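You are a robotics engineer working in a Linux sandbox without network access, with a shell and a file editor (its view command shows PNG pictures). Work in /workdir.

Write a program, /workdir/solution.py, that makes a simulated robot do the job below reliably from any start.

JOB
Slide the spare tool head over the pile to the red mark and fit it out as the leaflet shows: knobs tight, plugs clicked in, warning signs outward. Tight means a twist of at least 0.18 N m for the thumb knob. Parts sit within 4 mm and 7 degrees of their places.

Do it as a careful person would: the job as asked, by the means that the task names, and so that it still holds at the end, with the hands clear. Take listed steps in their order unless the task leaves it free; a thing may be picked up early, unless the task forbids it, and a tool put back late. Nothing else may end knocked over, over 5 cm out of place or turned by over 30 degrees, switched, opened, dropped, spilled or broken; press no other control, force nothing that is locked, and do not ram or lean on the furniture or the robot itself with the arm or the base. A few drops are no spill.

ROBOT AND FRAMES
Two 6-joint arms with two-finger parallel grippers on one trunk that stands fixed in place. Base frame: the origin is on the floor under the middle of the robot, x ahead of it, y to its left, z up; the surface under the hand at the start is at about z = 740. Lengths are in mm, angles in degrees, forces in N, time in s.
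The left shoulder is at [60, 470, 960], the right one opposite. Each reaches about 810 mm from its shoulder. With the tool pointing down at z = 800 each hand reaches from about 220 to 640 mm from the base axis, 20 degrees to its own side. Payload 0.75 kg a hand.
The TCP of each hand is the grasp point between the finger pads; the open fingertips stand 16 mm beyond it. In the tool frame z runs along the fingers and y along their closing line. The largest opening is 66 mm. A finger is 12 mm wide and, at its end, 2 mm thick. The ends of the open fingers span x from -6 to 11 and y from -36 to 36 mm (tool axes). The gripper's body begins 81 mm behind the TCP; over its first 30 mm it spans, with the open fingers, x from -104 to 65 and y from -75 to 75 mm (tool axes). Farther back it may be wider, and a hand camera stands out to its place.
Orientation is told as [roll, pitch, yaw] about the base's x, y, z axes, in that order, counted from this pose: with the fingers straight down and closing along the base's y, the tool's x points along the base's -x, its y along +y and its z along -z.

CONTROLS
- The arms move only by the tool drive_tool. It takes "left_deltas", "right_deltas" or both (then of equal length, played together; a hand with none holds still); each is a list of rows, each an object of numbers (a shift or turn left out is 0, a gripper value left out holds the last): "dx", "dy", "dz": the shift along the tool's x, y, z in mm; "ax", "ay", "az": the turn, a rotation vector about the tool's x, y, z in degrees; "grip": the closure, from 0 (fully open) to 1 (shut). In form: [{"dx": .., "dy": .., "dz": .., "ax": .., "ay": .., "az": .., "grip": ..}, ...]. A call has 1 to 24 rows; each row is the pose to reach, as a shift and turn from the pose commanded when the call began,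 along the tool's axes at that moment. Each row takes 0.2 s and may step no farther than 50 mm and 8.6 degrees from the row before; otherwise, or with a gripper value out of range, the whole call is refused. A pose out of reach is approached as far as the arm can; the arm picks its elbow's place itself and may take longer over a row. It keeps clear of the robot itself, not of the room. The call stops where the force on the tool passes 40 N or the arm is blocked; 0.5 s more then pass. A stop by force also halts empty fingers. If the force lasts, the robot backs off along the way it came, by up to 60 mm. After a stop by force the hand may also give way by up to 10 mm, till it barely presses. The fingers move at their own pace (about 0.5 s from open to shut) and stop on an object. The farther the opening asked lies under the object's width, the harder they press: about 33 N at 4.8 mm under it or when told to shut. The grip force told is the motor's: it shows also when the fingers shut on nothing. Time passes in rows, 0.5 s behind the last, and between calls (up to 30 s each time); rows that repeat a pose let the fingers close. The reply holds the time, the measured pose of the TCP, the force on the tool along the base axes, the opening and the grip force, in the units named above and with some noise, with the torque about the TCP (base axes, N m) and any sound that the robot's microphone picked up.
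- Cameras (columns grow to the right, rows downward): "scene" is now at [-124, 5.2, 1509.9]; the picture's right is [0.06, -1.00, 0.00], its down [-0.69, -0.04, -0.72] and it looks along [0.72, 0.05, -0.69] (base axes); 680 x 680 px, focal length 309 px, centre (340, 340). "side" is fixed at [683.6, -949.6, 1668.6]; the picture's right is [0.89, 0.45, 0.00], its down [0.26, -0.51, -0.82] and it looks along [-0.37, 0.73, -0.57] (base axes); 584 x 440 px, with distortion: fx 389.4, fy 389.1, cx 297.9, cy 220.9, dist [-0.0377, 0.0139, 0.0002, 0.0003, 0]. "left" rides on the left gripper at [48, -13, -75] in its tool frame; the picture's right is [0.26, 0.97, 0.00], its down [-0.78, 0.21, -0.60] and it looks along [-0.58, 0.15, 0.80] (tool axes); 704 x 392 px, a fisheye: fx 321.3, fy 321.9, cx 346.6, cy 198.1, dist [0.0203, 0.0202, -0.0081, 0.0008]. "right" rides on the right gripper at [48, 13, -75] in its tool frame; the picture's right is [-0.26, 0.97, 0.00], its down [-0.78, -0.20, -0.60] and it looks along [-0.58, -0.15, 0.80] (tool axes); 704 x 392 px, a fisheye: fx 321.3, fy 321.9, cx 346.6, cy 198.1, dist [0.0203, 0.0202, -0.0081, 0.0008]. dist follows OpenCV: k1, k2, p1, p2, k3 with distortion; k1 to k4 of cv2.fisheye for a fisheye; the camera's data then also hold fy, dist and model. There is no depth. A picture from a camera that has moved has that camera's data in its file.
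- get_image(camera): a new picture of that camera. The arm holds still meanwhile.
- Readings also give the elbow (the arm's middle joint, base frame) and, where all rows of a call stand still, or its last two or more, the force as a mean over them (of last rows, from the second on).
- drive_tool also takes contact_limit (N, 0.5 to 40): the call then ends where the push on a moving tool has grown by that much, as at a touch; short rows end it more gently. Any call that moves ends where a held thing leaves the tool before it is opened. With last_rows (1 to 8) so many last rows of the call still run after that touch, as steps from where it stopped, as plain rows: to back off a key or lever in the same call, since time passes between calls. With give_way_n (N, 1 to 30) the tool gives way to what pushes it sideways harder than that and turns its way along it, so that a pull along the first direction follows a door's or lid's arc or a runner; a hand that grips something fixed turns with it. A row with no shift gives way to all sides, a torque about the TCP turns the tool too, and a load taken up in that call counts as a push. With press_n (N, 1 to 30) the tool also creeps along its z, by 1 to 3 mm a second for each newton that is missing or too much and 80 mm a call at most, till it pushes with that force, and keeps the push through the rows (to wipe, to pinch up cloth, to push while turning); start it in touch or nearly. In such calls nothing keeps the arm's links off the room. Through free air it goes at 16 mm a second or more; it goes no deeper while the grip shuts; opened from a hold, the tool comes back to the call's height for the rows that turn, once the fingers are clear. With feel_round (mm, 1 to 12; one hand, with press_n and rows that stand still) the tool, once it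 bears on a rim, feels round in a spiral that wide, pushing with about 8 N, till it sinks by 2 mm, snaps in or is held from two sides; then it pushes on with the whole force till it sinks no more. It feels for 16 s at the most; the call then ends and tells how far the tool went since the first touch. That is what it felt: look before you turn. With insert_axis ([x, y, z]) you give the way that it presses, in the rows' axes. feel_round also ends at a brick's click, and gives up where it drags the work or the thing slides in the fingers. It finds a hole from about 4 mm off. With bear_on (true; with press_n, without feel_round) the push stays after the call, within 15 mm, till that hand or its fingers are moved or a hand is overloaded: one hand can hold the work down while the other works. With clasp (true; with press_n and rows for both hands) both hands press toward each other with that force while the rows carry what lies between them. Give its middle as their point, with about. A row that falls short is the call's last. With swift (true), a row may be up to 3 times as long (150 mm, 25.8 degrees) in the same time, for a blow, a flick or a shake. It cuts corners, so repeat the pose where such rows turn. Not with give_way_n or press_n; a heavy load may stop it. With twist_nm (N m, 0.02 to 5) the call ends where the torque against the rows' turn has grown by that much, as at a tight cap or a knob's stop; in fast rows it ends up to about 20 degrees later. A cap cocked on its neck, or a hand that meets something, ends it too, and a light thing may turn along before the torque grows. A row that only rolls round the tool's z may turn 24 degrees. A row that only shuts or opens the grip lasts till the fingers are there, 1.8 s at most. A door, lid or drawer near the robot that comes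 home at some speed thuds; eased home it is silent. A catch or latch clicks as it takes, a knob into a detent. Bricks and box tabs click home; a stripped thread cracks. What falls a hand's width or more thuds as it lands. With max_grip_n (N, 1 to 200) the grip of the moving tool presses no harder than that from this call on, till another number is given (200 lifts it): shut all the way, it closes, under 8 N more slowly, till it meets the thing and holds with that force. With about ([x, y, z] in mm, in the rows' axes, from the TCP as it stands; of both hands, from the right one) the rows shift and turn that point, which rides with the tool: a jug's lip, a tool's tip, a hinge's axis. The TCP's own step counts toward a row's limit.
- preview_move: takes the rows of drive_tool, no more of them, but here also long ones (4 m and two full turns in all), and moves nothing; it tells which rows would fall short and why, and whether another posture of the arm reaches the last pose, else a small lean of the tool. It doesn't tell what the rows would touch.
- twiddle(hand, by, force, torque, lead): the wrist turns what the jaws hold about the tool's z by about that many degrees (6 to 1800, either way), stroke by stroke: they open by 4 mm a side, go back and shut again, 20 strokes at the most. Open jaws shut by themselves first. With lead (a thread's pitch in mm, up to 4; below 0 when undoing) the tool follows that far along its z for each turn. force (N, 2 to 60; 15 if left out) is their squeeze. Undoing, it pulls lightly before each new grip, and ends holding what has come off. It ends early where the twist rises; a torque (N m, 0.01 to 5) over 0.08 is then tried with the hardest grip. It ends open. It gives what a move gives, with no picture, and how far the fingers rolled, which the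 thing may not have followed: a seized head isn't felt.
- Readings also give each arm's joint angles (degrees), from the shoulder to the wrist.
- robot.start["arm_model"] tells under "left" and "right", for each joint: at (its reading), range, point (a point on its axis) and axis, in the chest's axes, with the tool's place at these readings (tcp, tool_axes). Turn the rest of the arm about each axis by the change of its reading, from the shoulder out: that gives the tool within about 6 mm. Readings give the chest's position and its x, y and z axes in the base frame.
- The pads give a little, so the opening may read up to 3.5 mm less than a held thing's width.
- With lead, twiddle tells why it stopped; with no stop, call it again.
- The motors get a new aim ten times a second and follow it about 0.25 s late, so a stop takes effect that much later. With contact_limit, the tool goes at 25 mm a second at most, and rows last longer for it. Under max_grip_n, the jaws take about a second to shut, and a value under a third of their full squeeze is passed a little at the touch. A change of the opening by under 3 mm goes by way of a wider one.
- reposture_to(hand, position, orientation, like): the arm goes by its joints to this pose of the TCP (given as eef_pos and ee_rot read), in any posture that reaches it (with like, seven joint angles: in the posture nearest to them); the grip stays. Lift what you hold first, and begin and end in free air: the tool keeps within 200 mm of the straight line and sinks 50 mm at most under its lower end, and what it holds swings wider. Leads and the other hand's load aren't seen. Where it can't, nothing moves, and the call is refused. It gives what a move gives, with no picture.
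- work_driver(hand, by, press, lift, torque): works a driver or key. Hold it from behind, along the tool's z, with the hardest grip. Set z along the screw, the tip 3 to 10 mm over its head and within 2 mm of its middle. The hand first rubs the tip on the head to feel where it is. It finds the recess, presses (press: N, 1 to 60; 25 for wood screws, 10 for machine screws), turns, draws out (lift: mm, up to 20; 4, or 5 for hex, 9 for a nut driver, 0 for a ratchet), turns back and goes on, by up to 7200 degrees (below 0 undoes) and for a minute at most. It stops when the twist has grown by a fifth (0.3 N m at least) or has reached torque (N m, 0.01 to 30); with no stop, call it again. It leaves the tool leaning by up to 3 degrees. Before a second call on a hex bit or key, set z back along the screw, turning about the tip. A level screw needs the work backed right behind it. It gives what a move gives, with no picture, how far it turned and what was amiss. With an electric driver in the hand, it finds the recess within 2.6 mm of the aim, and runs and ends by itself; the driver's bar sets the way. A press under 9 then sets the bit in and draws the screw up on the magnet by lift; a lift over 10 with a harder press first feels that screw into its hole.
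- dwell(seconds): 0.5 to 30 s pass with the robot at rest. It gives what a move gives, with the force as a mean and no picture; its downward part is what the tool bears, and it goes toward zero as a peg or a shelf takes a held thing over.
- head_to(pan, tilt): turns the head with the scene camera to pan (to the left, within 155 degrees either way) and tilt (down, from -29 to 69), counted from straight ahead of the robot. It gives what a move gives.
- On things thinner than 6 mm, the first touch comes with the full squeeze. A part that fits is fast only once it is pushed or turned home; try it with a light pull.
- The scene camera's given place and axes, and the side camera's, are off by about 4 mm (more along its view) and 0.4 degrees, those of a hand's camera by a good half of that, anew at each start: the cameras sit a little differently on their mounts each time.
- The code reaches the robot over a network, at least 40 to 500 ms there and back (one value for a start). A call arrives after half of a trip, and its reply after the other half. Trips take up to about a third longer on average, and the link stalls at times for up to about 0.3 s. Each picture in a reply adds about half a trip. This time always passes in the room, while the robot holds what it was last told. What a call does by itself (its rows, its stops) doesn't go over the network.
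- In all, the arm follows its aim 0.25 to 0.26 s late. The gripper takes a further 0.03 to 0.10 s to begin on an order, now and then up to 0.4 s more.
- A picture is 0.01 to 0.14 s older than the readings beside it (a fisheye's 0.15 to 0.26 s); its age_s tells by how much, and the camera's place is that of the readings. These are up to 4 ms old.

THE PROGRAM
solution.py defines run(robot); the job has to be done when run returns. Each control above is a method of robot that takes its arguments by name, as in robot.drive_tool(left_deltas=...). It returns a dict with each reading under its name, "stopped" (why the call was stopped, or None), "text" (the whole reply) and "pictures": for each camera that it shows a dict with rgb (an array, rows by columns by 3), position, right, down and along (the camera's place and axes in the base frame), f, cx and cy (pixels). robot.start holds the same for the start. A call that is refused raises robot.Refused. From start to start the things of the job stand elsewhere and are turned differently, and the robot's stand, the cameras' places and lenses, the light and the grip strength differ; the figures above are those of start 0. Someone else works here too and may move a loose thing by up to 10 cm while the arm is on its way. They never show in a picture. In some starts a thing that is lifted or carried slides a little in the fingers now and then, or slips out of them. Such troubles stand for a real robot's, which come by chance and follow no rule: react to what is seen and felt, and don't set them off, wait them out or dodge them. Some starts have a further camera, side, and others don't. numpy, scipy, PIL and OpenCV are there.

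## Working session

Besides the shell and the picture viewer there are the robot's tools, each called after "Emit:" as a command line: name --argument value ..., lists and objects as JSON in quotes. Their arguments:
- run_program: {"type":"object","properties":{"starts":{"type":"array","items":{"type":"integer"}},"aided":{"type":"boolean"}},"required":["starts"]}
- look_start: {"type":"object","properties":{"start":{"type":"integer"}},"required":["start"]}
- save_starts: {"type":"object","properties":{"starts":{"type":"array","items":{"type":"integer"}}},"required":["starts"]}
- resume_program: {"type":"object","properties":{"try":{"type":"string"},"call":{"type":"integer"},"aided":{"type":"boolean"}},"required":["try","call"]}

Start 0 reads:
time_s: 0.0
left_eef_pos: [331.8, 124.8, 1001.8]
left_ee_rot: [0.5, 0.4, 0.0]
left_wrist_force: [0.3, 0.0, 0.4]
left_moment: [-0.04, 0.0, -0.01]
left_width: 65.9
left_finger_force: 0.1
left_joint angles: [51.8, 16.6, 0.0, 78.9, 0.0, 85.1, 51.7]
left_elbow: [148.2, 357.9, 1230.1]
right_eef_pos: [324.1, -142.4, 1049.2]
right_ee_rot: [-0.5, 0.5, 0.0]
right_wrist_force: [0.5, -0.3, 0.7]
right_moment: [0.03, -0.05, 0.02]
right_width: 65.9
right_finger_force: 0.0
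right_joint angles: [51.1, 12.5, 0.0, 75.7, 0.1, 92.5, 51.0]
right_elbow: [136.9, -373.9, 1240.2]
chest position: [0.0, 0.0, 960.0]
chest axes: [[1.0, 0.0, 0.0], [0.0, 1.0, 0.0], [0.0, 0.0, 1.0]]
head pan, tilt: [3.6, 43.8]
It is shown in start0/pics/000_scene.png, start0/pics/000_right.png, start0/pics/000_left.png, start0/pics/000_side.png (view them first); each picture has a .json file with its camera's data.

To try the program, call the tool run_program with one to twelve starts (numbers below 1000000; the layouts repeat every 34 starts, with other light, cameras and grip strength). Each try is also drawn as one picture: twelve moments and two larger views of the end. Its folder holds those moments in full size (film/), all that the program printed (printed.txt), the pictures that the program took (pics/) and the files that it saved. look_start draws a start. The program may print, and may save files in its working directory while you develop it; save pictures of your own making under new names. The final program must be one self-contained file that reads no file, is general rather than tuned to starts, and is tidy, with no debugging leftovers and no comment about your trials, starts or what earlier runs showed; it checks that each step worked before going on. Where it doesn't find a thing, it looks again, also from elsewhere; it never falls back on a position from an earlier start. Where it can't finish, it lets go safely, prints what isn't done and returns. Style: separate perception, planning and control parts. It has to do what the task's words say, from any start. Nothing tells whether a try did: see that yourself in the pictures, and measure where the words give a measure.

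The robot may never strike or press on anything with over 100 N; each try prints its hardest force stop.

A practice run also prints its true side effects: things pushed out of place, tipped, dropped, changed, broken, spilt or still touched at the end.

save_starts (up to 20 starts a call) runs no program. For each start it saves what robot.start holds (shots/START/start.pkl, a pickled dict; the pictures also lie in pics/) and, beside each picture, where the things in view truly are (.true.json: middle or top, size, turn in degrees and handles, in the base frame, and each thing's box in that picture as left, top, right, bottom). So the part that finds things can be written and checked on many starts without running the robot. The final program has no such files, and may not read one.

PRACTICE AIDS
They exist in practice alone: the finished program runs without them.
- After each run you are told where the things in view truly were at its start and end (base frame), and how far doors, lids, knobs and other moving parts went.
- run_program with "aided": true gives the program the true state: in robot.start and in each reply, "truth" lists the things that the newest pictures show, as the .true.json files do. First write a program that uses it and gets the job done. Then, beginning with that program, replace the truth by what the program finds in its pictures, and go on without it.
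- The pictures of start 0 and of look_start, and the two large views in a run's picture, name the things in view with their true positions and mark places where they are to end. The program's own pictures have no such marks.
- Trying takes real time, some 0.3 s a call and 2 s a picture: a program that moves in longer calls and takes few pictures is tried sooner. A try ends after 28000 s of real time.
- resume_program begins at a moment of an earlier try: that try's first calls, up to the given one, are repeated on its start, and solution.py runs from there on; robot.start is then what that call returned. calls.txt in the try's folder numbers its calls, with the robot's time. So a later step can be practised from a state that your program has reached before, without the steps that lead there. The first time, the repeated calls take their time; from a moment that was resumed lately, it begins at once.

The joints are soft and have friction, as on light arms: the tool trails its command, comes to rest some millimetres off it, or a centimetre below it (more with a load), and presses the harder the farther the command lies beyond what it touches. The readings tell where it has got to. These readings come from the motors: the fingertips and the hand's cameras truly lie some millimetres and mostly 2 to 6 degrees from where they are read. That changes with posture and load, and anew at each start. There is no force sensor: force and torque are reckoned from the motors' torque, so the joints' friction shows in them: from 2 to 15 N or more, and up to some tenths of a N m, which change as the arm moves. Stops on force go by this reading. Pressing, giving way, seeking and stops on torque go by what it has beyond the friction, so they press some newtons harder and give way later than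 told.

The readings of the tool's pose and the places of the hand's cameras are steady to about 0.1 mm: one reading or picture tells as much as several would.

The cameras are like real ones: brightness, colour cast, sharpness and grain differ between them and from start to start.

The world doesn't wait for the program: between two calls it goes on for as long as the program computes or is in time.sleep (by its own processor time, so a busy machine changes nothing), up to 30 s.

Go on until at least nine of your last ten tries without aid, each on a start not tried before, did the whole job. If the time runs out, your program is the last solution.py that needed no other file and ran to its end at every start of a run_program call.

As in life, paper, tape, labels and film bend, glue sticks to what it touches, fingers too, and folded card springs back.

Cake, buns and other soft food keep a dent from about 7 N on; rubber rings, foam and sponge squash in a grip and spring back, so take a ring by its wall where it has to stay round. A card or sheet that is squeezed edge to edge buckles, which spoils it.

```bash
cd /workdir; ls -laR . | head -50; for f in start0/pics/*.json; do echo $f; cat $f; echo; done; nproc; free -g; python3 -V; pip list 2>/dev/null
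```

```text
.:
total 16
drwxr-xr-x  4 agent agent 4096 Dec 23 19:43 .
drwxr-xr-x 22 root  root  4096 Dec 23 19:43 ..
drwxr-xr-x  2 agent agent 4096 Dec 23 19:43 pics
drwxr-xr-x  3 agent agent 4096 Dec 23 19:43 start0

./pics:
total 8
drwxr-xr-x 2 agent agent 4096 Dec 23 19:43 .
drwxr-xr-x 4 agent agent 4096 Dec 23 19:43 ..

./start0:
total 12
drwxr-xr-x 3 agent agent 4096 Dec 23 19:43 .
drwxr-xr-x 4 agent agent 4096 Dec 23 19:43 ..
drwxr-xr-x 2 agent agent 4096 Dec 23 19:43 pics

./start0/pics:
total 1880
drwxr-xr-x 2 agent agent   4096 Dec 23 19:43 .
drwxr-xr-x 3 agent agent   4096 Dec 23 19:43 ..
-rw-r--r-- 1 agent agent    272 Jan  1  1970 000_left.json
-rw-r--r-- 1 agent agent 382975 Jan  1  1970 000_left.png
-rw-r--r-- 1 agent agent    274 Jan  1  1970 000_right.json
-rw-r--r-- 1 agent agent 424291 Jan  1  1970 000_right.png
-rw-r--r-- 1 agent agent    194 Jan  1  1970 000_scene.json
-rw-r--r-- 1 agent agent 717894 Jan  1  1970 000_scene.png
-rw-r--r-- 1 agent agent    274 Jan  1  1970 000_side.json
-rw-r--r-- 1 agent agent 367309 Jan  1  1970 000_side.png
start0/pics/000_left.json
{"position": [285.8, 111.5, 1077.3], "right": [-0.2561, 0.9666, 0.0097], "down": [0.7796, 0.2006, 0.5933], "along": [0.5714, 0.1596, -0.8049], "f": 321.3, "cx": 346.6, "cy": 198.1, "fy": 321.9, "dist": [0.0203, 0.0202, -0.0081, 0.0008], "model": "fisheye", "age_s": 0.186}
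start0/pics/000_right.json
{"position": [276.2, -130.3, 1125.8], "right": [0.2544, 0.967, -0.0113], "down": [0.7809, -0.1986, 0.5922], "along": [0.5704, -0.1595, -0.8057], "f": 321.3, "cx": 346.6, "cy": 198.1, "fy": 321.9, "dist": [0.0203, 0.0202, -0.0081, 0.0008], "model": "fisheye", "age_s": 0.221}
start0/pics/000_scene.json
{"position": [-124.0, 5.2, 1509.9], "right": [0.0627, -0.998, 0.0], "down": [-0.6909, -0.0434, -0.7217], "along": [0.7202, 0.0453, -0.6922], "f": 309.0, "cx": 340.0, "cy": 340.0, "age_s": 0.031}
start0/pics/000_side.json
{"position": [683.6, -949.6, 1668.6], "right": [0.8929, 0.4503, 0.0], "down": [0.2589, -0.5133, -0.8182], "along": [-0.3684, 0.7306, -0.5749], "f": 389.4, "cx": 297.9, "cy": 220.9, "fy": 389.1, "dist": [-0.0377, 0.0139, 0.0002, 0.0003, 0], "model": "radial", "age_s": 0.042}
2
               total        used        free      shared  buff/cache   available
Mem:               3           0           3           0           0           3
Swap:              0           0           0
Python 3.13.15
```

View /workdir/start0/pics/000_scene.png

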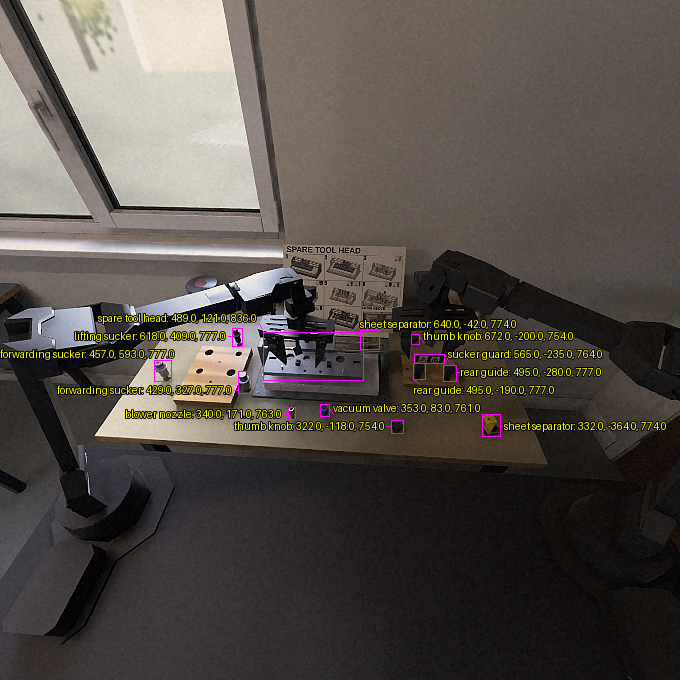

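View /workdir/start0/pics/000_right.png

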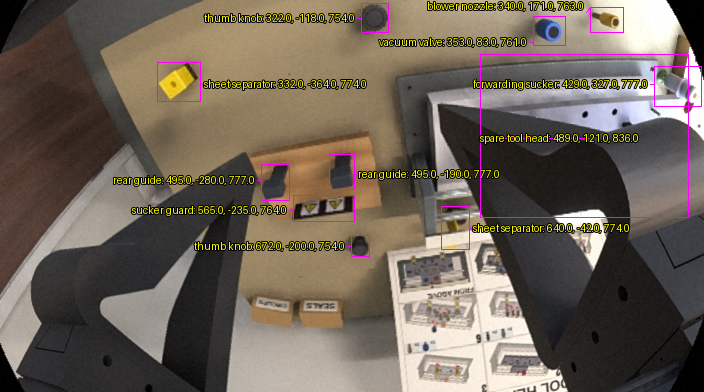

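View /workdir/start0/pics/000_left.png

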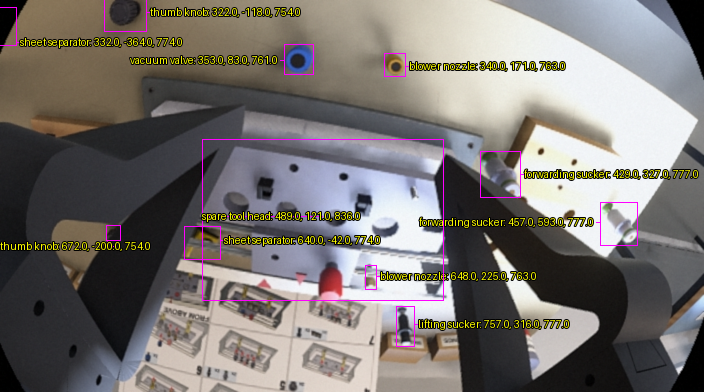

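View /workdir/start0/pics/000_side.png

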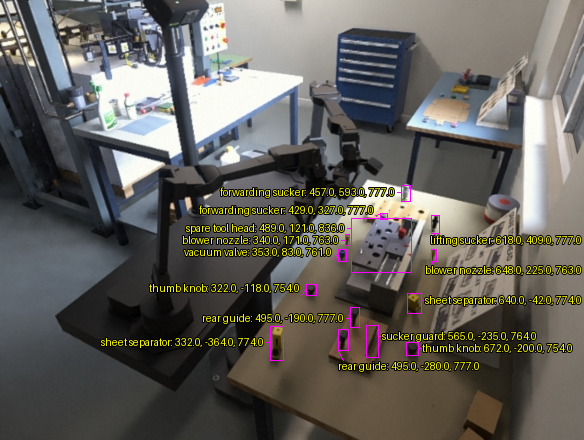

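Emit:
save_starts --starts '[0,1,2,3,4,5,6,7,8,9,10,11,12,13,14,15,16,17,18,19]'

```text
shots/0: start.pkl, pics/000_scene.true.json, pics/000_right.true.json, pics/000_left.true.json, pics/000_side.true.json
shots/1: start.pkl, pics/000_scene.true.json, pics/000_right.true.json, pics/000_left.true.json, pics/000_side.true.json
shots/2: start.pkl, pics/000_scene.true.json, pics/000_right.true.json, pics/000_left.true.json, pics/000_side.true.json
shots/3: start.pkl, pics/000_scene.true.json, pics/000_right.true.json, pics/000_left.true.json, pics/000_side.true.json
shots/4: start.pkl, pics/000_scene.true.json, pics/000_right.true.json, pics/000_left.true.json, pics/000_side.true.json
shots/5: start.pkl, pics/000_scene.true.json, pics/000_right.true.json, pics/000_left.true.json, pics/000_side.true.json
shots/6: start.pkl, pics/000_scene.true.json, pics/000_right.true.json, pics/000_left.true.json, pics/000_side.true.json
shots/7: start.pkl, pics/000_scene.true.json, pics/000_right.true.json, pics/000_left.true.json, pics/000_side.true.json
shots/8: start.pkl, pics/000_scene.true.json, pics/000_right.true.json, pics/000_left.true.json, pics/000_side.true.json
shots/9: start.pkl, pics/000_scene.true.json, pics/000_right.true.json, pics/000_left.true.json, pics/000_side.true.json
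shots/10: start.pkl, pics/000_scene.true.json, pics/000_right.true.json, pics/000_left.true.json, pics/000_side.true.json
shots/11: start.pkl, pics/000_scene.true.json, pics/000_right.true.json, pics/000_left.true.json, pics/000_side.true.json
shots/12: start.pkl, pics/000_scene.true.json, pics/000_right.true.json, pics/000_left.true.json, pics/000_side.true.json
shots/13: start.pkl, pics/000_scene.true.json, pics/000_right.true.json, pics/000_left.true.json, pics/000_side.true.json
shots/14: start.pkl, pics/000_scene.true.json, pics/000_right.true.json, pics/000_left.true.json, pics/000_side.true.json
shots/15: start.pkl, pics/000_scene.true.json, pics/000_right.true.json, pics/000_left.true.json, pics/000_side.true.json
shots/16: start.pkl, pics/000_scene.true.json, pics/000_right.true.json, pics/000_left.true.json, pics/000_side.true.json
shots/17: start.pkl, pics/000_scene.true.json, pics/000_right.true.json, pics/000_left.true.json, pics/000_side.true.json
shots/18: start.pkl, pics/000_scene.true.json, pics/000_right.true.json, pics/000_left.true.json, pics/000_side.true.json
shots/19: start.pkl, pics/000_scene.true.json, pics/000_right.true.json, pics/000_left.true.json, pics/000_side.true.json
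```

```bash
cd /workdir; ls -R shots/0; cat shots/0/pics/*scene*.true.json; python3 -c "
import numpy, scipy, cv2, PIL; print(numpy.__version__, scipy.__version__, cv2.__version__, PIL.__version__)"; python3 -c "import sklearn"; python3 -c "import torch"; python3 -c "import matplotlib"; which gcc g++ cc; lscpu | head -40
```

```text
shots/0:
pics
start.pkl

shots/0/pics:
000_left.json
000_left.png
000_left.true.json
000_right.json
000_right.png
000_right.true.json
000_scene.json
000_scene.png
000_scene.true.json
000_side.json
000_side.png
000_side.true.json
{"time_s": 0.0, "things": [{"name": "lifting sucker", "centre": [757.0, 316.0, 777.0], "size": [28.0, 28.0, 74.0], "yaw": -130.0, "tilt": 0, "foot_top_z": [740.0, 814.0]}, {"name": "forwarding sucker", "centre": [457.0, 593.0, 777.0], "size": [34.0, 34.0, 74.0], "yaw": -115.0, "tilt": 0, "foot_top_z": [740.0, 814.0], "box": [154, 360, 171, 381]}, {"name": "sheet separator", "centre": [640.0, -42.0, 774.0], "size": [26.0, 58.0, 69.0], "yaw": 159.0, "tilt": 0, "foot_top_z": [740.0, 809.0], "box": [360, 330, 379, 349]}, {"name": "rear guide", "centre": [495.0, -190.0, 777.0], "size": [26.0, 18.0, 74.0], "yaw": -90.0, "tilt": 0, "foot_top_z": [740.0, 814.0], "box": [413, 363, 425, 379]}, {"name": "lifting sucker", "centre": [618.0, 409.0, 777.0], "size": [28.0, 28.0, 74.0], "yaw": 89.0, "tilt": 0, "foot_top_z": [740.0, 814.0], "box": [232, 328, 242, 346]}, {"name": "forwarding sucker", "centre": [429.0, 327.0, 777.0], "size": [34.0, 34.0, 74.0], "yaw": -104.0, "tilt": 0, "foot_top_z": [740.0, 814.0], "box": [238, 371, 251, 393]}, {"name": "sheet separator", "centre": [332.0, -364.0, 774.0], "size": [26.0, 58.0, 69.0], "yaw": 14.0, "tilt": 0, "foot_top_z": [740.0, 809.0], "box": [482, 414, 500, 436]}, {"name": "rear guide",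 "centre": [495.0, -280.0, 777.0], "size": [26.0, 18.0, 74.0], "yaw": -90.0, "tilt": 0, "foot_top_z": [740.0, 814.0], "box": [443, 365, 456, 381]}, {"name": "sucker guard", "centre": [565.0, -235.0, 764.0], "size": [90.0, 4.0, 48.0], "yaw": -90.0, "tilt": 0, "foot_top_z": [740.0, 788.0], "box": [414, 354, 444, 363]}, {"name": "blower nozzle", "centre": [340.0, 171.0, 763.0], "size": [16.0, 16.0, 46.0], "yaw": -76.0, "tilt": 0, "foot_top_z": [740.0, 787.0], "box": [288, 407, 295, 419]}, {"name": "thumb knob", "centre": [672.0, -200.0, 754.0], "size": [30.0, 29.0, 28.0], "yaw": -36.0, "tilt": 0, "foot_top_z": [740.0, 768.0], "handles": [[672.0, -200.0, 762.0]], "box": [411, 334, 419, 344]}, {"name": "blower nozzle", "centre": [648.0, 225.0, 763.0], "size": [16.0, 16.0, 46.0], "yaw": 153.0, "tilt": 0, "foot_top_z": [740.0, 787.0]}, {"name": "thumb knob", "centre": [322.0, -118.0, 754.0], "size": [30.0, 29.0, 28.0], "yaw": 168.0, "tilt": 0, "foot_top_z": [740.0, 768.0], "handles": [[322.0, -118.0, 762.0]], "box": [391, 420, 403, 433]}, {"name": "vacuum valve", "centre": [353.0, 83.0, 761.0], "size": [24.0, 24.0, 42.0], "yaw": 22.0, "tilt": 0, "foot_top_z": [740.0, 783.0], "box": [320, 404, 329, 416]}, {"name": "spare tool head", "centre": [489.0, 121.0, 836.0], "handles": [[536.0, 150.0, 878.0]], "moves": "slides", "axis": [0.0, -1.0, 0.0], "now": 0.0, "shut_open": [0.0, 40.0], "box": [263, 332, 363, 380]}]}2.3.5 1.16.1 4.12.0 12.3.0Traceback (most recent call last):
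  File "<string>", line 1, in <module>
    import sklearn
ModuleNotFoundError: No module named 'sklearn'
Traceback (most recent call last):
  File "<string>", line 1, in <module>
    import torch
ModuleNotFoundError: No module named 'torch'
Traceback (most recent call last):
  File "<string>", line 1, in <module>
    import matplotlib
ModuleNotFoundError: No module named 'matplotlib'
which: no gcc in (/usr/local/sbin:/usr/local/bin:/usr/sbin:/usr/bin:/sbin:/bin)
which: no g++ in (/usr/local/sbin:/usr/local/bin:/usr/sbin:/usr/bin:/sbin:/bin)
which: no cc in (/usr/local/sbin:/usr/local/bin:/usr/sbin:/usr/bin:/sbin:/bin)
bash: lscpu: command not found
```

View /workdir/v/a.png

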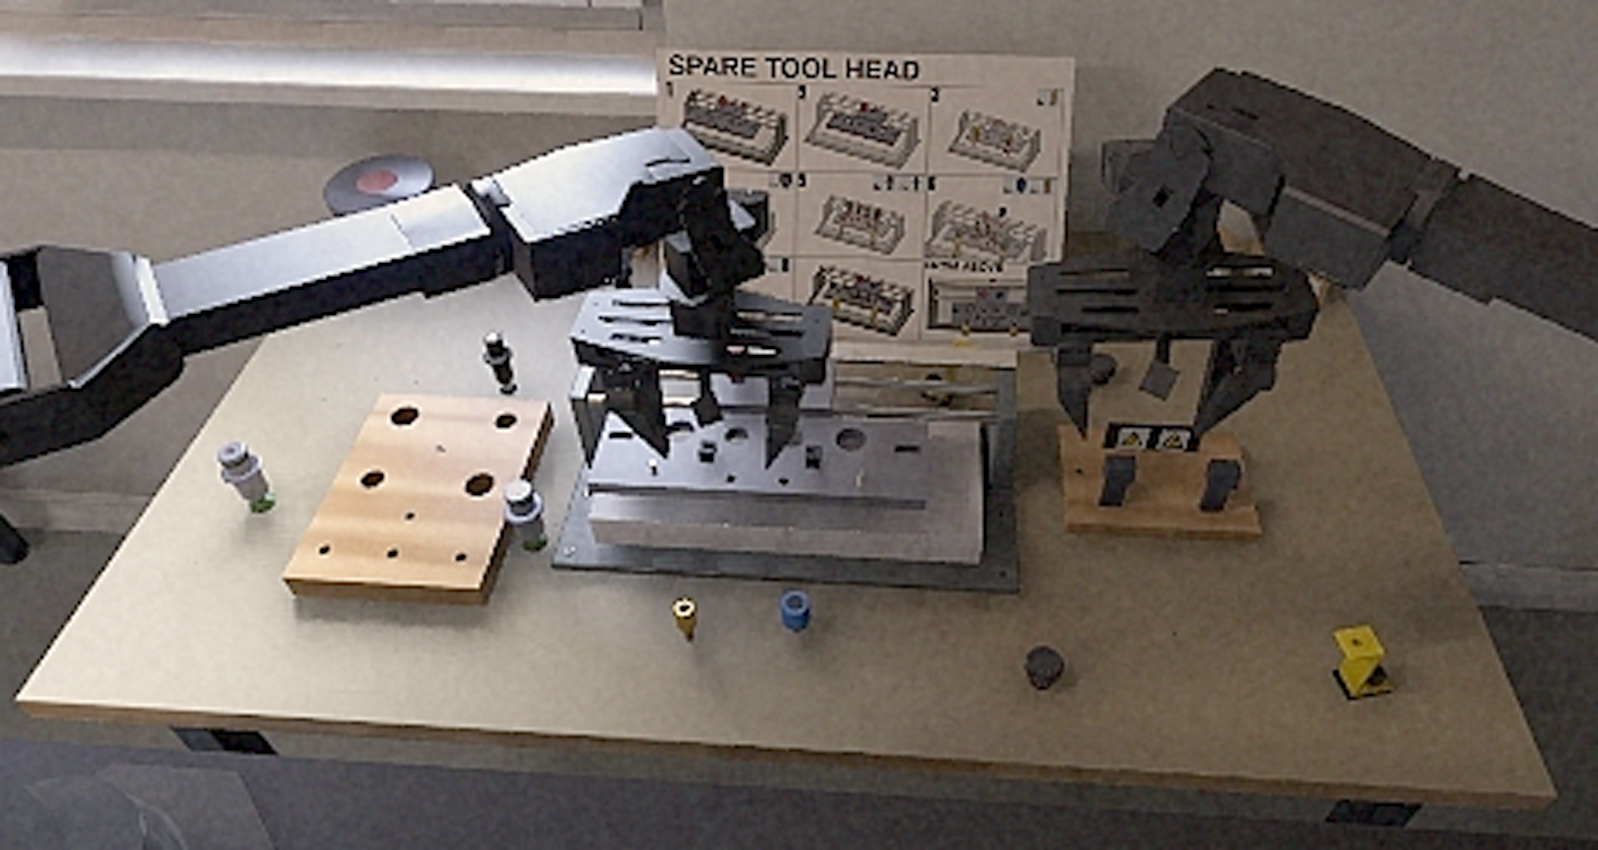

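```bash
cd /workdir; cat > truth.py <<'E'
import json,glob
def things(s):
    out={}
    for f in sorted(glob.glob(f'/workdir/shots/{s}/pics/*.true.json')):
        for t in json.load(open(f))['things']:
            out[(t['name'],tuple(t['centre']))]=t
    return list(out.values())
E
python3 - <<'E'
from truth import *
import pickle
for s in range(20):
    d=pickle.load(open(f'/workdir/shots/{s}/start.pkl','rb'))
    T=sorted(things(s),key=lambda t:t['name'])
    print(s, list(d['pictures']), d['left_eef_pos'], d['right_eef_pos'], d['pictures']['scene']['position'], d['text'].split('\n')[-1])
    print('   ', '; '.join(f"{''.join(w[0] for w in t['name'].split())} {t['centre'][0]:.0f},{t['centre'][1]:.0f},{t['centre'][2]:.0f} {t.get('yaw',t.get('axis'))}" + (f" {t['handles']} {t['shut_open']} {t['now']}" if 'axis' in t else '') for t in T))
E
python3 - <<'E'
import cv2,numpy as np
for k in range(2):
    ims=[]
    for s in range(1+k*6,7+k*6):
        im=cv2.imread(f'/workdir/shots/{s}/pics/000_scene.png')[220:500,70:610]
        im=cv2.resize(im,None,fx=1.6,fy=1.6,interpolation=cv2.INTER_CUBIC)
        cv2.putText(im,str(s),(5,25),0,1,(0,0,255),2)
        ims.append(im)
    cv2.imwrite(f'/workdir/v/m{k}.png',np.vstack([np.hstack(ims[i:i+2]) for i in (0,2,4)]))
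E
```

```text
0 ['scene', 'right', 'left', 'side'] [331.8, 124.8, 1001.8] [324.1, -142.4, 1049.2] [-124.     5.2 1509.9] head pan, tilt: [3.6, 43.8]
    bn 340,171,763 -76.0; bn 648,225,763 153.0; fs 457,593,777 -115.0; fs 429,327,777 -104.0; ls 757,316,777 -130.0; ls 618,409,777 89.0; rg 495,-190,777 -90.0; rg 495,-280,777 -90.0; ss 640,-42,774 159.0; ss 332,-364,774 14.0; sth 489,121,836 [0.0, -1.0, 0.0] [[536.0, 150.0, 878.0]] [0.0, 40.0] 0.0; sg 565,-235,764 -90.0; tk 672,-200,754 -36.0; tk 322,-118,754 168.0; vv 353,83,761 22.0
1 ['scene', 'right', 'left', 'side'] [282.1, 68.1, 1054.8] [358.8, -215.0, 1044.1] [ 835.  -895.7 1545.6] chest axes: [[1.0, 0.0, 0.0], [0.0, 1.0, 0.0], [0.0, 0.0, 1.0]]
    bn 691,335,763 79.0; bn 335,101,763 15.0; fs 350,215,777 103.0; fs 627,178,777 159.0; ls 356,448,777 21.0; ls 740,158,777 -145.0; rg 545,-340,777 -90.0; rg 545,-430,777 -90.0; ss 364,-24,774 -8.0; ss 374,-178,774 -76.0; sth 539,-29,836 [0.0, -1.0, 0.0] [[586.0, 0.0, 878.0]] [0.0, 40.0] 0.0; sg 615,-385,764 -90.0; tk 419,-272,754 10.0; tk 423,-454,754 141.0; vv 408,139,761 91.0
2 ['scene', 'right', 'left', 'side'] [321.7, 724.7, 1071.3] [325.5, -139.5, 1035.8] [ 756.5 -593.4 1999.8] chest axes: [[1.0, 0.0, 0.0], [0.0, 1.0, 0.0], [0.0, 0.0, 1.0]]
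    bn 639,370,763 -74.0; bn 346,505,763 -15.0; fs 615,179,777 0.0; fs 638,244,777 125.0; ls 466,233,777 -45.0; ls 350,179,777 117.0; rg 495,-290,777 -90.0; rg 495,-380,777 -90.0; ss 328,-16,774 -74.0; ss 296,-174,774 -49.0; sth 489,21,836 [0.0, -1.0, 0.0] [[536.0, 50.0, 878.0]] [0.0, 40.0] 0.0; sg 565,-335,764 -90.0; tk 727,-327,754 114.0; tk 352,-73,754 -165.0; vv 306,332,761 -96.0
3 ['scene', 'right', 'left', 'side'] [379.2, 176.3, 1001.3] [279.9, -75.8, 1047.6] [-136.1    9.6 1493.1] head pan, tilt: [7.8, 56.2]
    bn 718,262,763 41.0; bn 662,303,763 -125.0; fs 361,309,777 -110.0; fs 300,419,777 42.0; l 768,8,873 -92.0; ls 617,461,777 50.0; ls 349,248,777 58.0; rg 495,-190,777 -90.0; rg 495,-280,777 -90.0; ss 550,-385,774 166.0; ss 615,-229,774 45.0; sth 489,121,836 [0.0, -1.0, 0.0] [[536.0, 150.0, 878.0]] [0.0, 40.0] 0.0; sg 565,-235,764 -90.0; tk 375,-34,754 -107.0; tk 336,-92,754 -98.0; vv 289,121,761 -164.0
4 ['scene', 'right', 'left', 'side'] [282.2, 66.6, 1066.6] [382.3, -284.0, 1042.3] [ 622.8 -565.4 2329.5] chest axes: [[1.0, 0.0, 0.0], [0.0, 1.0, 0.0], [0.0, 0.0, 1.0]]
    bn 376,122,763 40.0; bn 401,161,763 145.0; fs 659,39,777 74.0; fs 670,148,777 -146.0; ls 325,169,777 121.0; ls 366,325,777 28.0; rg 545,-340,777 -90.0; rg 545,-430,777 -90.0; ss 422,-469,774 170.0; ss 450,-267,774 -22.0; sth 539,-29,836 [0.0, -1.0, 0.0] [[586.0, 0.0, 878.0]] [0.0, 40.0] 0.0; sg 615,-385,764 -90.0; tk 516,-578,754 -115.0; tk 379,-306,754 89.0; vv 450,179,761 6.0
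5 ['scene', 'right', 'left', 'side'] [271.4, 103.6, 1075.2] [315.3, -161.7, 1090.1] [  384.5 -1123.   2325.6] chest axes: [[1.0, 0.0, 0.0], [0.0, 1.0, 0.0], [0.0, 0.0, 1.0]]
    bn 353,314,766 -137.0; bn 308,0,763 -47.0; fs 498,494,777 68.0; fs 345,112,777 133.0; ls 299,357,777 145.0; ls 418,281,777 129.0; rg 495,-240,777 -90.0; rg 495,-330,777 -90.0; ss 299,-279,774 179.0; ss 414,-366,774 106.0; sth 489,71,836 [0.0, -1.0, 0.0] [[536.0, 100.0, 878.0]] [0.0, 40.0] 0.0; sg 565,-285,764 -90.0; tk 361,9,754 88.0; tk 342,-57,754 171.0; vv 695,489,761 121.0
6 ['scene', 'right', 'left', 'side'] [340.2, 98.8, 1040.8] [382.9, -313.0, 1039.4] [-128.7   -3.5 1502. ] head pan, tilt: [-2.6, 49.4]
    bn 303,-14,763 -1.0; bn 310,-101,763 -56.0; fs 666,248,777 -93.0; fs 271,203,777 -108.0; ls 517,438,777 -86.0; ls 268,38,777 48.0; rg 445,-290,777 -90.0; rg 445,-380,777 -90.0; ss 432,-484,774 37.0; ss 641,-423,774 -178.0; sth 439,21,836 [0.0, -1.0, 0.0] [[486.0, 50.0, 878.0]] [0.0, 40.0] 0.0; sg 515,-335,764 -90.0; tk 313,-225,754 87.0; tk 579,-290,754 141.0; vv 522,226,752 168.0
7 ['scene', 'right', 'left', 'side'] [347.8, 69.7, 1031.4] [317.7, -157.2, 1093.0] [ 675.  2066.  1758.7] chest axes: [[1.0, 0.0, 0.0], [0.0, 1.0, 0.0], [0.0, 0.0, 1.0]]
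    bn 663,425,763 -41.0; bn 441,96,763 53.0; fs 696,164,777 0.0; fs 388,65,777 170.0; ls 489,215,777 -39.0; ls 655,328,777 -130.0; rg 545,-290,777 -90.0; rg 545,-380,777 -90.0; ss 680,-130,774 73.0; ss 477,-479,774 169.0; sth 539,21,836 [0.0, -1.0, 0.0] [[586.0, 50.0, 878.0]] [0.0, 40.0] 0.0; sg 615,-335,764 -90.0; tk 699,-195,754 16.0; tk 471,-272,754 70.0; vv 390,378,761 -33.0
8 ['scene', 'right', 'left', 'side'] [353.8, 6.9, 999.7] [377.9, -376.7, 1073.7] [  724.2 -1143.8  1447.8] chest axes: [[1.0, 0.0, 0.0], [0.0, 1.0, 0.0], [0.0, 0.0, 1.0]]
    bn 356,-70,763 147.0; bn 315,-275,763 177.0; fs 614,278,777 150.0; fs 298,-55,777 67.0; ls 406,293,777 33.0; ls 626,181,777 70.0; rg 495,-490,777 -90.0; rg 495,-580,777 -90.0; ss 335,-521,774 113.0; ss 330,-361,774 6.0; sth 489,-179,836 [0.0, -1.0, 0.0] [[536.0, -150.0, 878.0]] [0.0, 40.0] 0.0; sg 565,-535,764 -90.0; tk 569,-415,754 -90.0; tk 654,-360,754 -8.0; vv 345,-114,761 -127.0
9 ['scene', 'right', 'left', 'side'] [286.5, 44.2, 1043.7] [346.7, -233.6, 1047.6] [ 794.3 -308.4 2172.4] chest axes: [[1.0, 0.0, 0.0], [0.0, 1.0, 0.0], [0.0, 0.0, 1.0]]
    bn 353,117,763 -175.0; bn 552,235,763 -48.0; fs 351,36,777 -10.0; fs 468,472,777 -27.0; ls 349,322,777 156.0; ls 459,225,777 -121.0; rg 495,-290,777 -90.0; rg 495,-380,777 -90.0; ss 377,-347,774 110.0; ss 641,-362,774 -11.0; sth 489,21,836 [0.0, -1.0, 0.0] [[536.0, 50.0, 878.0]] [0.0, 40.0] 0.0; sg 565,-335,764 -90.0; tk 340,-139,754 97.0; tk 327,-402,754 -8.0; vv 294,272,761 112.0
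10 ['scene', 'right', 'left', 'side'] [322.7, 146.5, 1001.9] [305.5, -178.5, 1076.3] [ 811.3 -181.7 2195.9] chest axes: [[1.0, 0.0, 0.0], [0.0, 1.0, 0.0], [0.0, 0.0, 1.0]]
    bn 291,268,763 -2.0; bn 391,182,763 -4.0; fs 534,221,777 113.0; fs 455,494,777 134.0; ls 322,340,777 90.0; ls 332,148,777 -138.0; rg 495,-290,777 -90.0; rg 495,-380,777 -90.0; ss 514,-511,774 38.0; ss 333,-161,774 -176.0; sth 489,21,836 [0.0, -1.0, 0.0] [[536.0, 50.0, 878.0]] [0.0, 40.0] 0.0; sg 565,-335,764 -90.0; tk 640,-373,754 -20.0; tk 396,-297,754 36.0; vv 330,-21,761 -146.0
11 ['scene', 'right', 'left', 'side'] [419.6, 766.9, 987.9] [379.3, -176.0, 1001.6] [ 809.8 -848.1 1603.3] chest axes: [[1.0, 0.0, 0.0], [0.0, 1.0, 0.0], [0.0, 0.0, 1.0]]
    bn 750,507,763 -124.0; bn 730,169,763 168.0; fs 421,265,777 34.0; fs 622,498,777 -127.0; ls 434,166,777 -51.0; ls 739,266,777 140.0; rg 595,-240,777 -90.0; rg 595,-330,777 -90.0; ss 418,2,774 -51.0; ss 452,-328,774 -72.0; sth 589,71,836 [0.0, -1.0, 0.0] [[636.0, 100.0, 878.0]] [0.0, 40.0] 0.0; sg 665,-285,764 -90.0; tk 474,-189,754 -96.0; tk 545,-348,754 -160.0; vv 587,263,761 -146.0
12 ['scene', 'right', 'left', 'side'] [322.5, 146.7, 1031.1] [343.1, -85.3, 1000.1] [-869.9 3031.3 1688.5] chest axes: [[1.0, 0.0, 0.0], [0.0, 1.0, 0.0], [0.0, 0.0, 1.0]]
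    bn 450,524,763 -61.0; bn 421,298,763 -128.0; fs 713,109,777 45.0; fs 387,-25,777 -13.0; ls 407,382,777 27.0; ls 532,486,777 -18.0; rg 595,-240,777 -90.0; rg 595,-330,777 -90.0; ss 413,-278,774 -61.0; sth 589,71,836 [0.0, -1.0, 0.0] [[636.0, 100.0, 878.0]] [0.0, 40.0] 0.0; sg 665,-285,764 -90.0; tk 449,-440,754 36.0; tk 430,-110,754 -173.0; vv 740,262,761 -15.0
13 ['scene', 'right', 'left', 'side'] [289.0, 30.2, 1056.5] [415.0, -426.5, 1073.0] [-125.2   -4.7 1507.7] head pan, tilt: [-3.2, 45.3]
    bn 331,61,763 52.0; bn 352,102,763 162.0; fs 395,427,777 111.0; fs 351,156,777 172.0; ls 293,377,777 -53.0; ls 555,176,777 -51.0; rg 495,-340,777 -90.0; rg 495,-430,777 -90.0; ss 339,-30,774 -162.0; ss 355,-292,774 -175.0; sth 489,-29,836 [0.0, -1.0, 0.0] [[536.0, 0.0, 878.0]] [0.0, 40.0] 0.0; sg 565,-385,764 -90.0; tk 326,-423,754 65.0; tk 341,-549,754 169.0; vv 608,186,761 -127.0
14 ['scene', 'right', 'left', 'side'] [370.4, 243.3, 1033.9] [341.8, -91.1, 1034.9] [ 592.9 -983.6 1286.5] chest axes: [[1.0, 0.0004, 0.0], [-0.0004, 1.0, 0.0], [0.0, 0.0, 1.0]]
    bn 329,481,763 56.0; bn 619,245,763 47.0; fs 675,372,777 107.0; fs 291,427,777 150.0; ls 341,324,777 178.0; ls 376,599,777 -51.0; rg 495,-190,777 -90.0; rg 495,-280,777 -90.0; ss 345,-55,774 109.0; ss 419,-232,774 135.0; sth 489,121,836 [0.0, -1.0, 0.0] [[536.0, 150.0, 878.0]] [0.0, 40.0] 0.0; sg 565,-235,764 -90.0; tk 275,-98,754 16.0; tk 622,-208,754 -46.0; vv 673,470,761 89.0
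15 ['scene', 'right', 'left', 'side'] [349.2, 58.9, 1000.1] [345.8, -235.6, 1071.4] [ 896.7 1245.7 2073.2] chest axes: [[1.0, 0.0, 0.0], [0.0, 1.0, 0.0], [0.0, 0.0, 1.0]]
    bn 307,77,763 -71.0; bn 385,386,763 94.0; fs 305,275,777 115.0; fs 313,-21,777 -160.0; ls 628,290,777 -18.0; ls 489,124,777 -51.0; rg 495,-390,777 -90.0; rg 495,-480,777 -90.0; ss 347,-92,774 155.0; ss 605,-334,774 -135.0; sth 489,-79,836 [0.0, -1.0, 0.0] [[536.0, -50.0, 878.0]] [0.0, 40.0] 0.0; sg 565,-435,764 -90.0; tk 353,-541,754 -180.0; tk 333,-252,754 -44.0; vv 319,117,761 -10.0
16 ['scene', 'right', 'left', 'side'] [282.0, 68.2, 1066.5] [327.4, -260.9, 1124.3] [-137.7    6.2 1490.9] head pan, tilt: [5.1, 58.0]
    bn 388,99,763 133.0; bn 587,239,766 1.0; fs 699,341,777 -167.0; fs 418,463,777 -6.0; ls 306,371,777 174.0; ls 302,207,777 -104.0; rg 495,-340,777 -90.0; rg 495,-430,777 -90.0; ss 315,-2,774 77.0; ss 519,-271,774 66.0; sth 489,-29,836 [0.0, -1.0, 0.0] [[536.0, 0.0, 878.0]] [0.0, 40.0] 0.0; sg 565,-385,764 -90.0; tk 312,-227,754 40.0; tk 321,-300,754 -166.0; vv 696,291,761 78.0
17 ['scene', 'right', 'left', 'side'] [284.8, 55.8, 1075.9] [320.9, -268.0, 1095.7] [ 609.  1951.  1949.9] chest axes: [[1.0, 0.0, 0.0], [0.0, 1.0, 0.0], [0.0, 0.0, 1.0]]
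    bn 353,362,766 19.0; bn 356,85,763 113.0; fs 599,274,777 -18.0; fs 383,5,777 -114.0; ls 323,139,777 -95.0; ls 377,204,777 155.0; rg 495,-290,777 -90.0; rg 495,-380,777 -90.0; ss 642,-274,774 -157.0; ss 295,-420,774 3.0; sth 489,21,836 [0.0, -1.0, 0.0] [[536.0, 50.0, 878.0]] [0.0, 40.0] 0.0; sg 565,-335,764 -90.0; tk 299,-274,754 -80.0; tk 386,-365,754 179.0; vv 477,186,771 84.0
18 ['scene', 'right', 'left', 'side'] [346.0, 76.1, 999.9] [290.6, -203.2, 1119.5] [-1935.8  -950.3  1953.3] chest axes: [[1.0, 0.0004, 0.0], [-0.0004, 1.0, 0.0], [0.0, 0.0, 1.0]]
    bn 316,48,763 -108.0; bn 282,386,763 -151.0; fs 708,284,777 103.0; fs 311,329,777 104.0; l 725,-84,873 -89.0; ls 418,214,777 -82.0; ls 543,525,777 133.0; rg 495,-290,777 -90.0; rg 495,-380,777 -90.0; ss 356,-193,774 100.0; ss 323,-45,774 -151.0; sth 489,21,836 [0.0, -1.0, 0.0] [[536.0, 50.0, 878.0]] [0.0, 40.0] 0.0; sg 565,-335,764 -90.0; tk 396,-285,754 180.0; tk 312,-249,754 -26.0; vv 293,155,761 78.0
19 ['scene', 'right', 'left', 'side'] [353.4, 24.3, 999.3] [395.9, -372.2, 1035.0] [-124.3  -12.  1510.6] head pan, tilt: [-8.2, 43.3]
    bn 591,368,763 117.0; bn 281,322,763 96.0; fs 501,128,777 -165.0; fs 667,134,777 47.0; ls 335,-117,777 171.0; ls 291,129,777 -151.0; rg 495,-390,777 -90.0; rg 495,-480,777 -90.0; ss 621,-290,774 33.0; ss 368,-393,774 -172.0; sth 489,-79,836 [0.0, -1.0, 0.0] [[536.0, -50.0, 878.0]] [0.0, 40.0] 0.0; sg 565,-435,764 -90.0; tk 354,-267,754 179.0; tk 457,-606,754 148.0; vv 290,230,761 141.0
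```

View /workdir/v/m0.png

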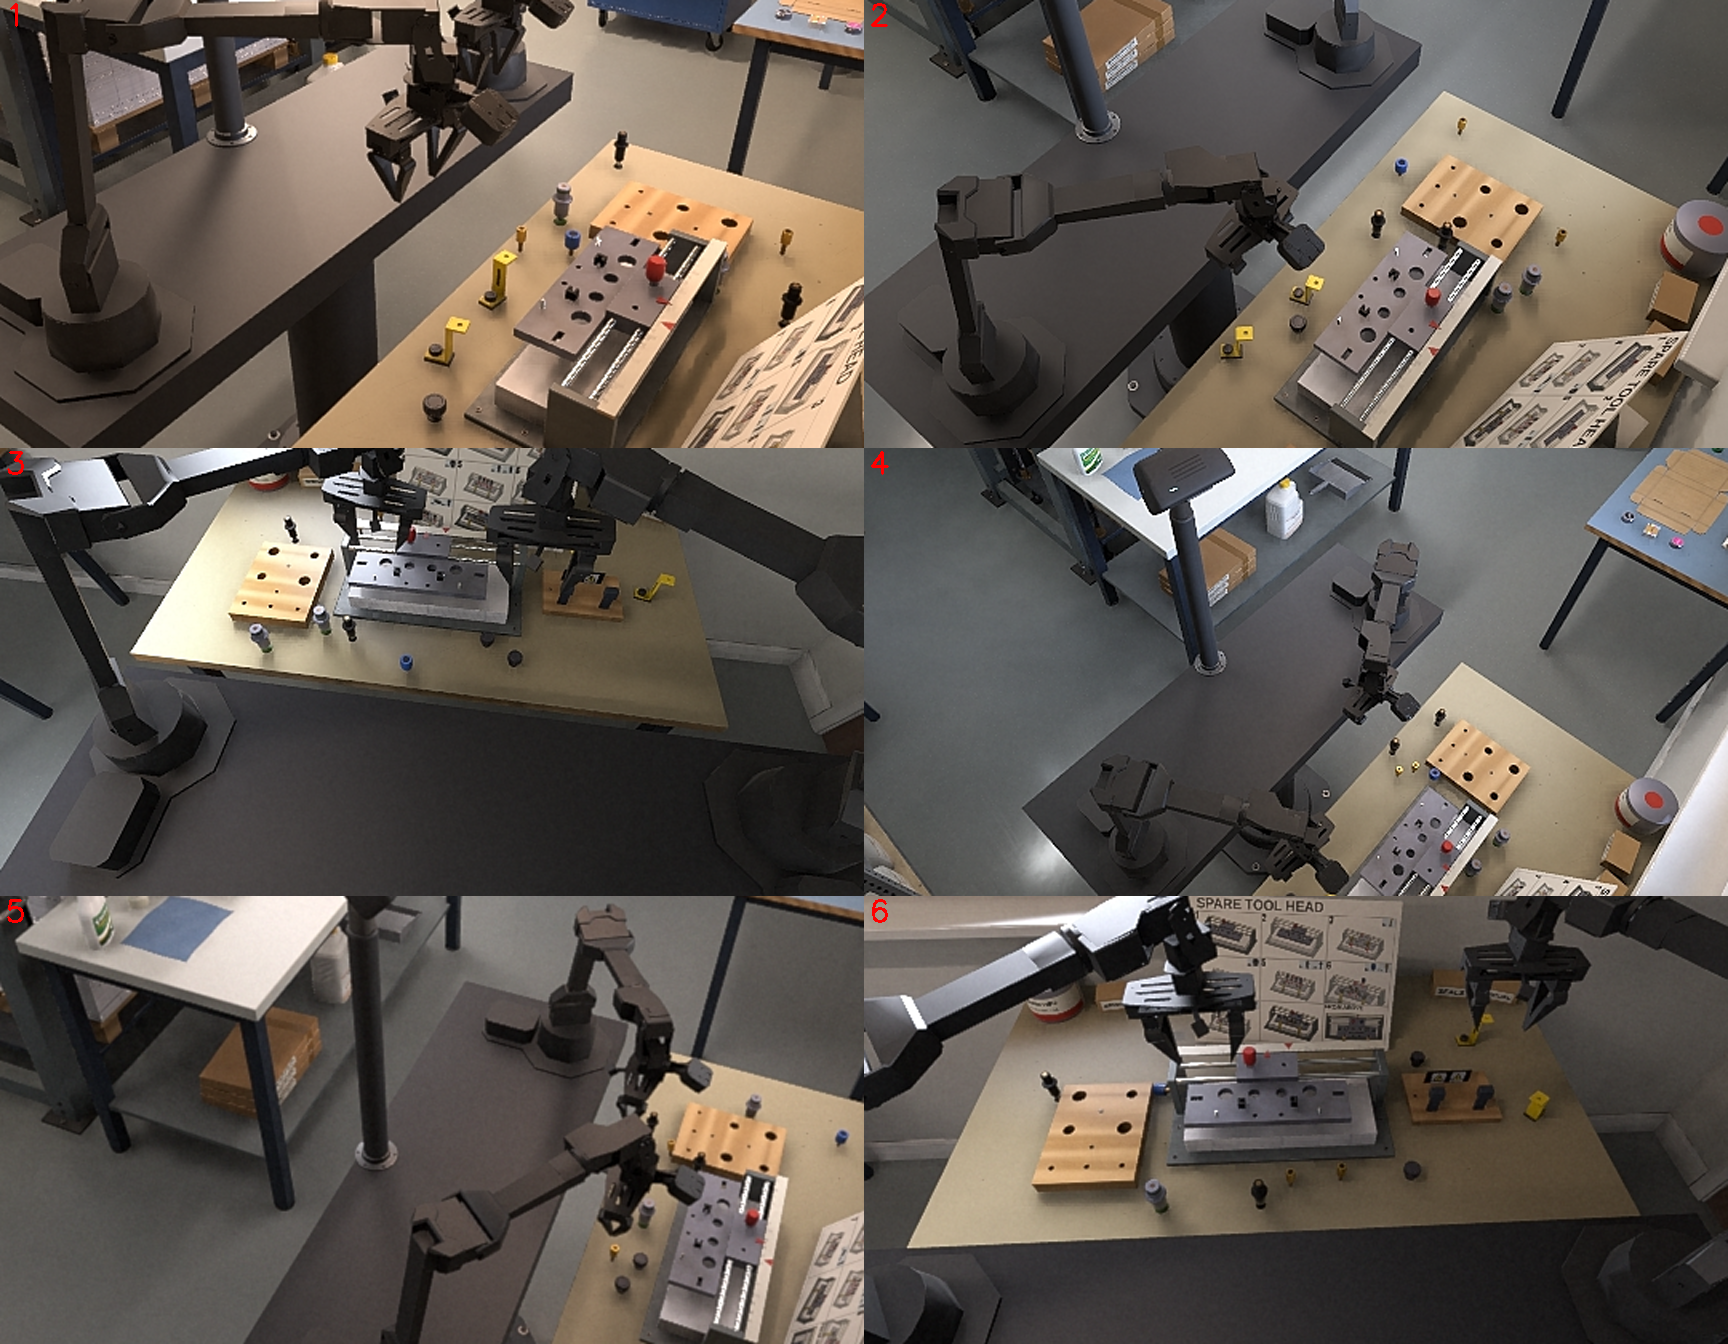

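```bash
cd /workdir; python3 - <<'E'
from truth import *
for s in (3,18):
    print([t for t in things(s) if t['name'].startswith('lea')])
E
cat > solution.py <<'E'
import numpy as np, pickle, time, os, sys
from scipy.spatial.transform import Rotation as Ro
R0=np.diag([-1.,1,-1])
def rot(rpy): return Ro.from_euler('xyz',rpy,degrees=True).as_matrix()@R0
class Arm:
    def __init__(s,robot,name):
        s.r=robot; s.n=name; s.last=robot.start
        s.p=np.array(s.last[name+'_eef_pos'],float); s.R=rot(s.last[name+'_ee_rot'])
    def go(s,p,R,step=40,**kw):
        p=np.array(p,float)
        while True:
            d=s.R.T@(p-s.p); w=Ro.from_matrix(s.R.T@R).as_rotvec(degrees=True)
            n=int(max(1,np.ceil(np.linalg.norm(d)/step),np.ceil(np.linalg.norm(w)/8)))
            m=min(n,24)
            rows=[dict(zip(('dx','dy','dz','ax','ay','az'),map(float,np.r_[d,w]*(i+1)/n))) for i in range(m)]
            t=time.time()
            s.last=s.r.drive_tool(**{s.n+'_deltas':rows},**kw)
            s.p=s.p+s.R@d*m/n; s.R=s.R@Ro.from_rotvec(w*m/n,degrees=True).as_matrix()
            print('cmd',s.p.round(1),'got',s.last[s.n+'_eef_pos'],s.last[s.n+'_ee_rot'],s.last['stopped'],list(s.last['pictures']),round(time.time()-t,2))
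            if m==n: break
def run(robot):
    print(os.getcwd(), os.listdir('.'), sys.version, os.cpu_count(), [a for a in dir(robot) if not a.startswith('_')])
    L=Arm(robot,'left'); Rr=Arm(robot,'right')
    Rr.go([330,-400,1050],rot([0,0,0]))
    print(Rr.last['text'])
    for (x,y,z,pi) in [(560,80,1000,-20),(660,140,1010,-25),(660,40,1010,-25),(650,-40,1010,-25),(640,140,960,-25),(640,40,960,-25),(640,-40,960,-25)]:
        L.go([x,y,z],rot([0,pi,-15]))
        t=time.time()
        r=robot.get_image(camera='left'); print(round(time.time()-t,2))
    print(r['text'], list(r))
E
```

```text
[{'name': 'leaflet', 'centre': [768.0, 8.0, 873.0], 'size': [420.0, 193.0, 265.0], 'yaw': -92.0, 'tilt': 0, 'foot_top_z': [740.0, 1005.0], 'box': [50, 190, 95, 276]}]
[{'name': 'leaflet', 'centre': [725.0, -84.0, 873.0], 'size': [420.0, 193.0, 265.0], 'yaw': -89.0, 'tilt': 0, 'foot_top_z': [740.0, 1005.0], 'box': [69, 198, 109, 258]}]
```

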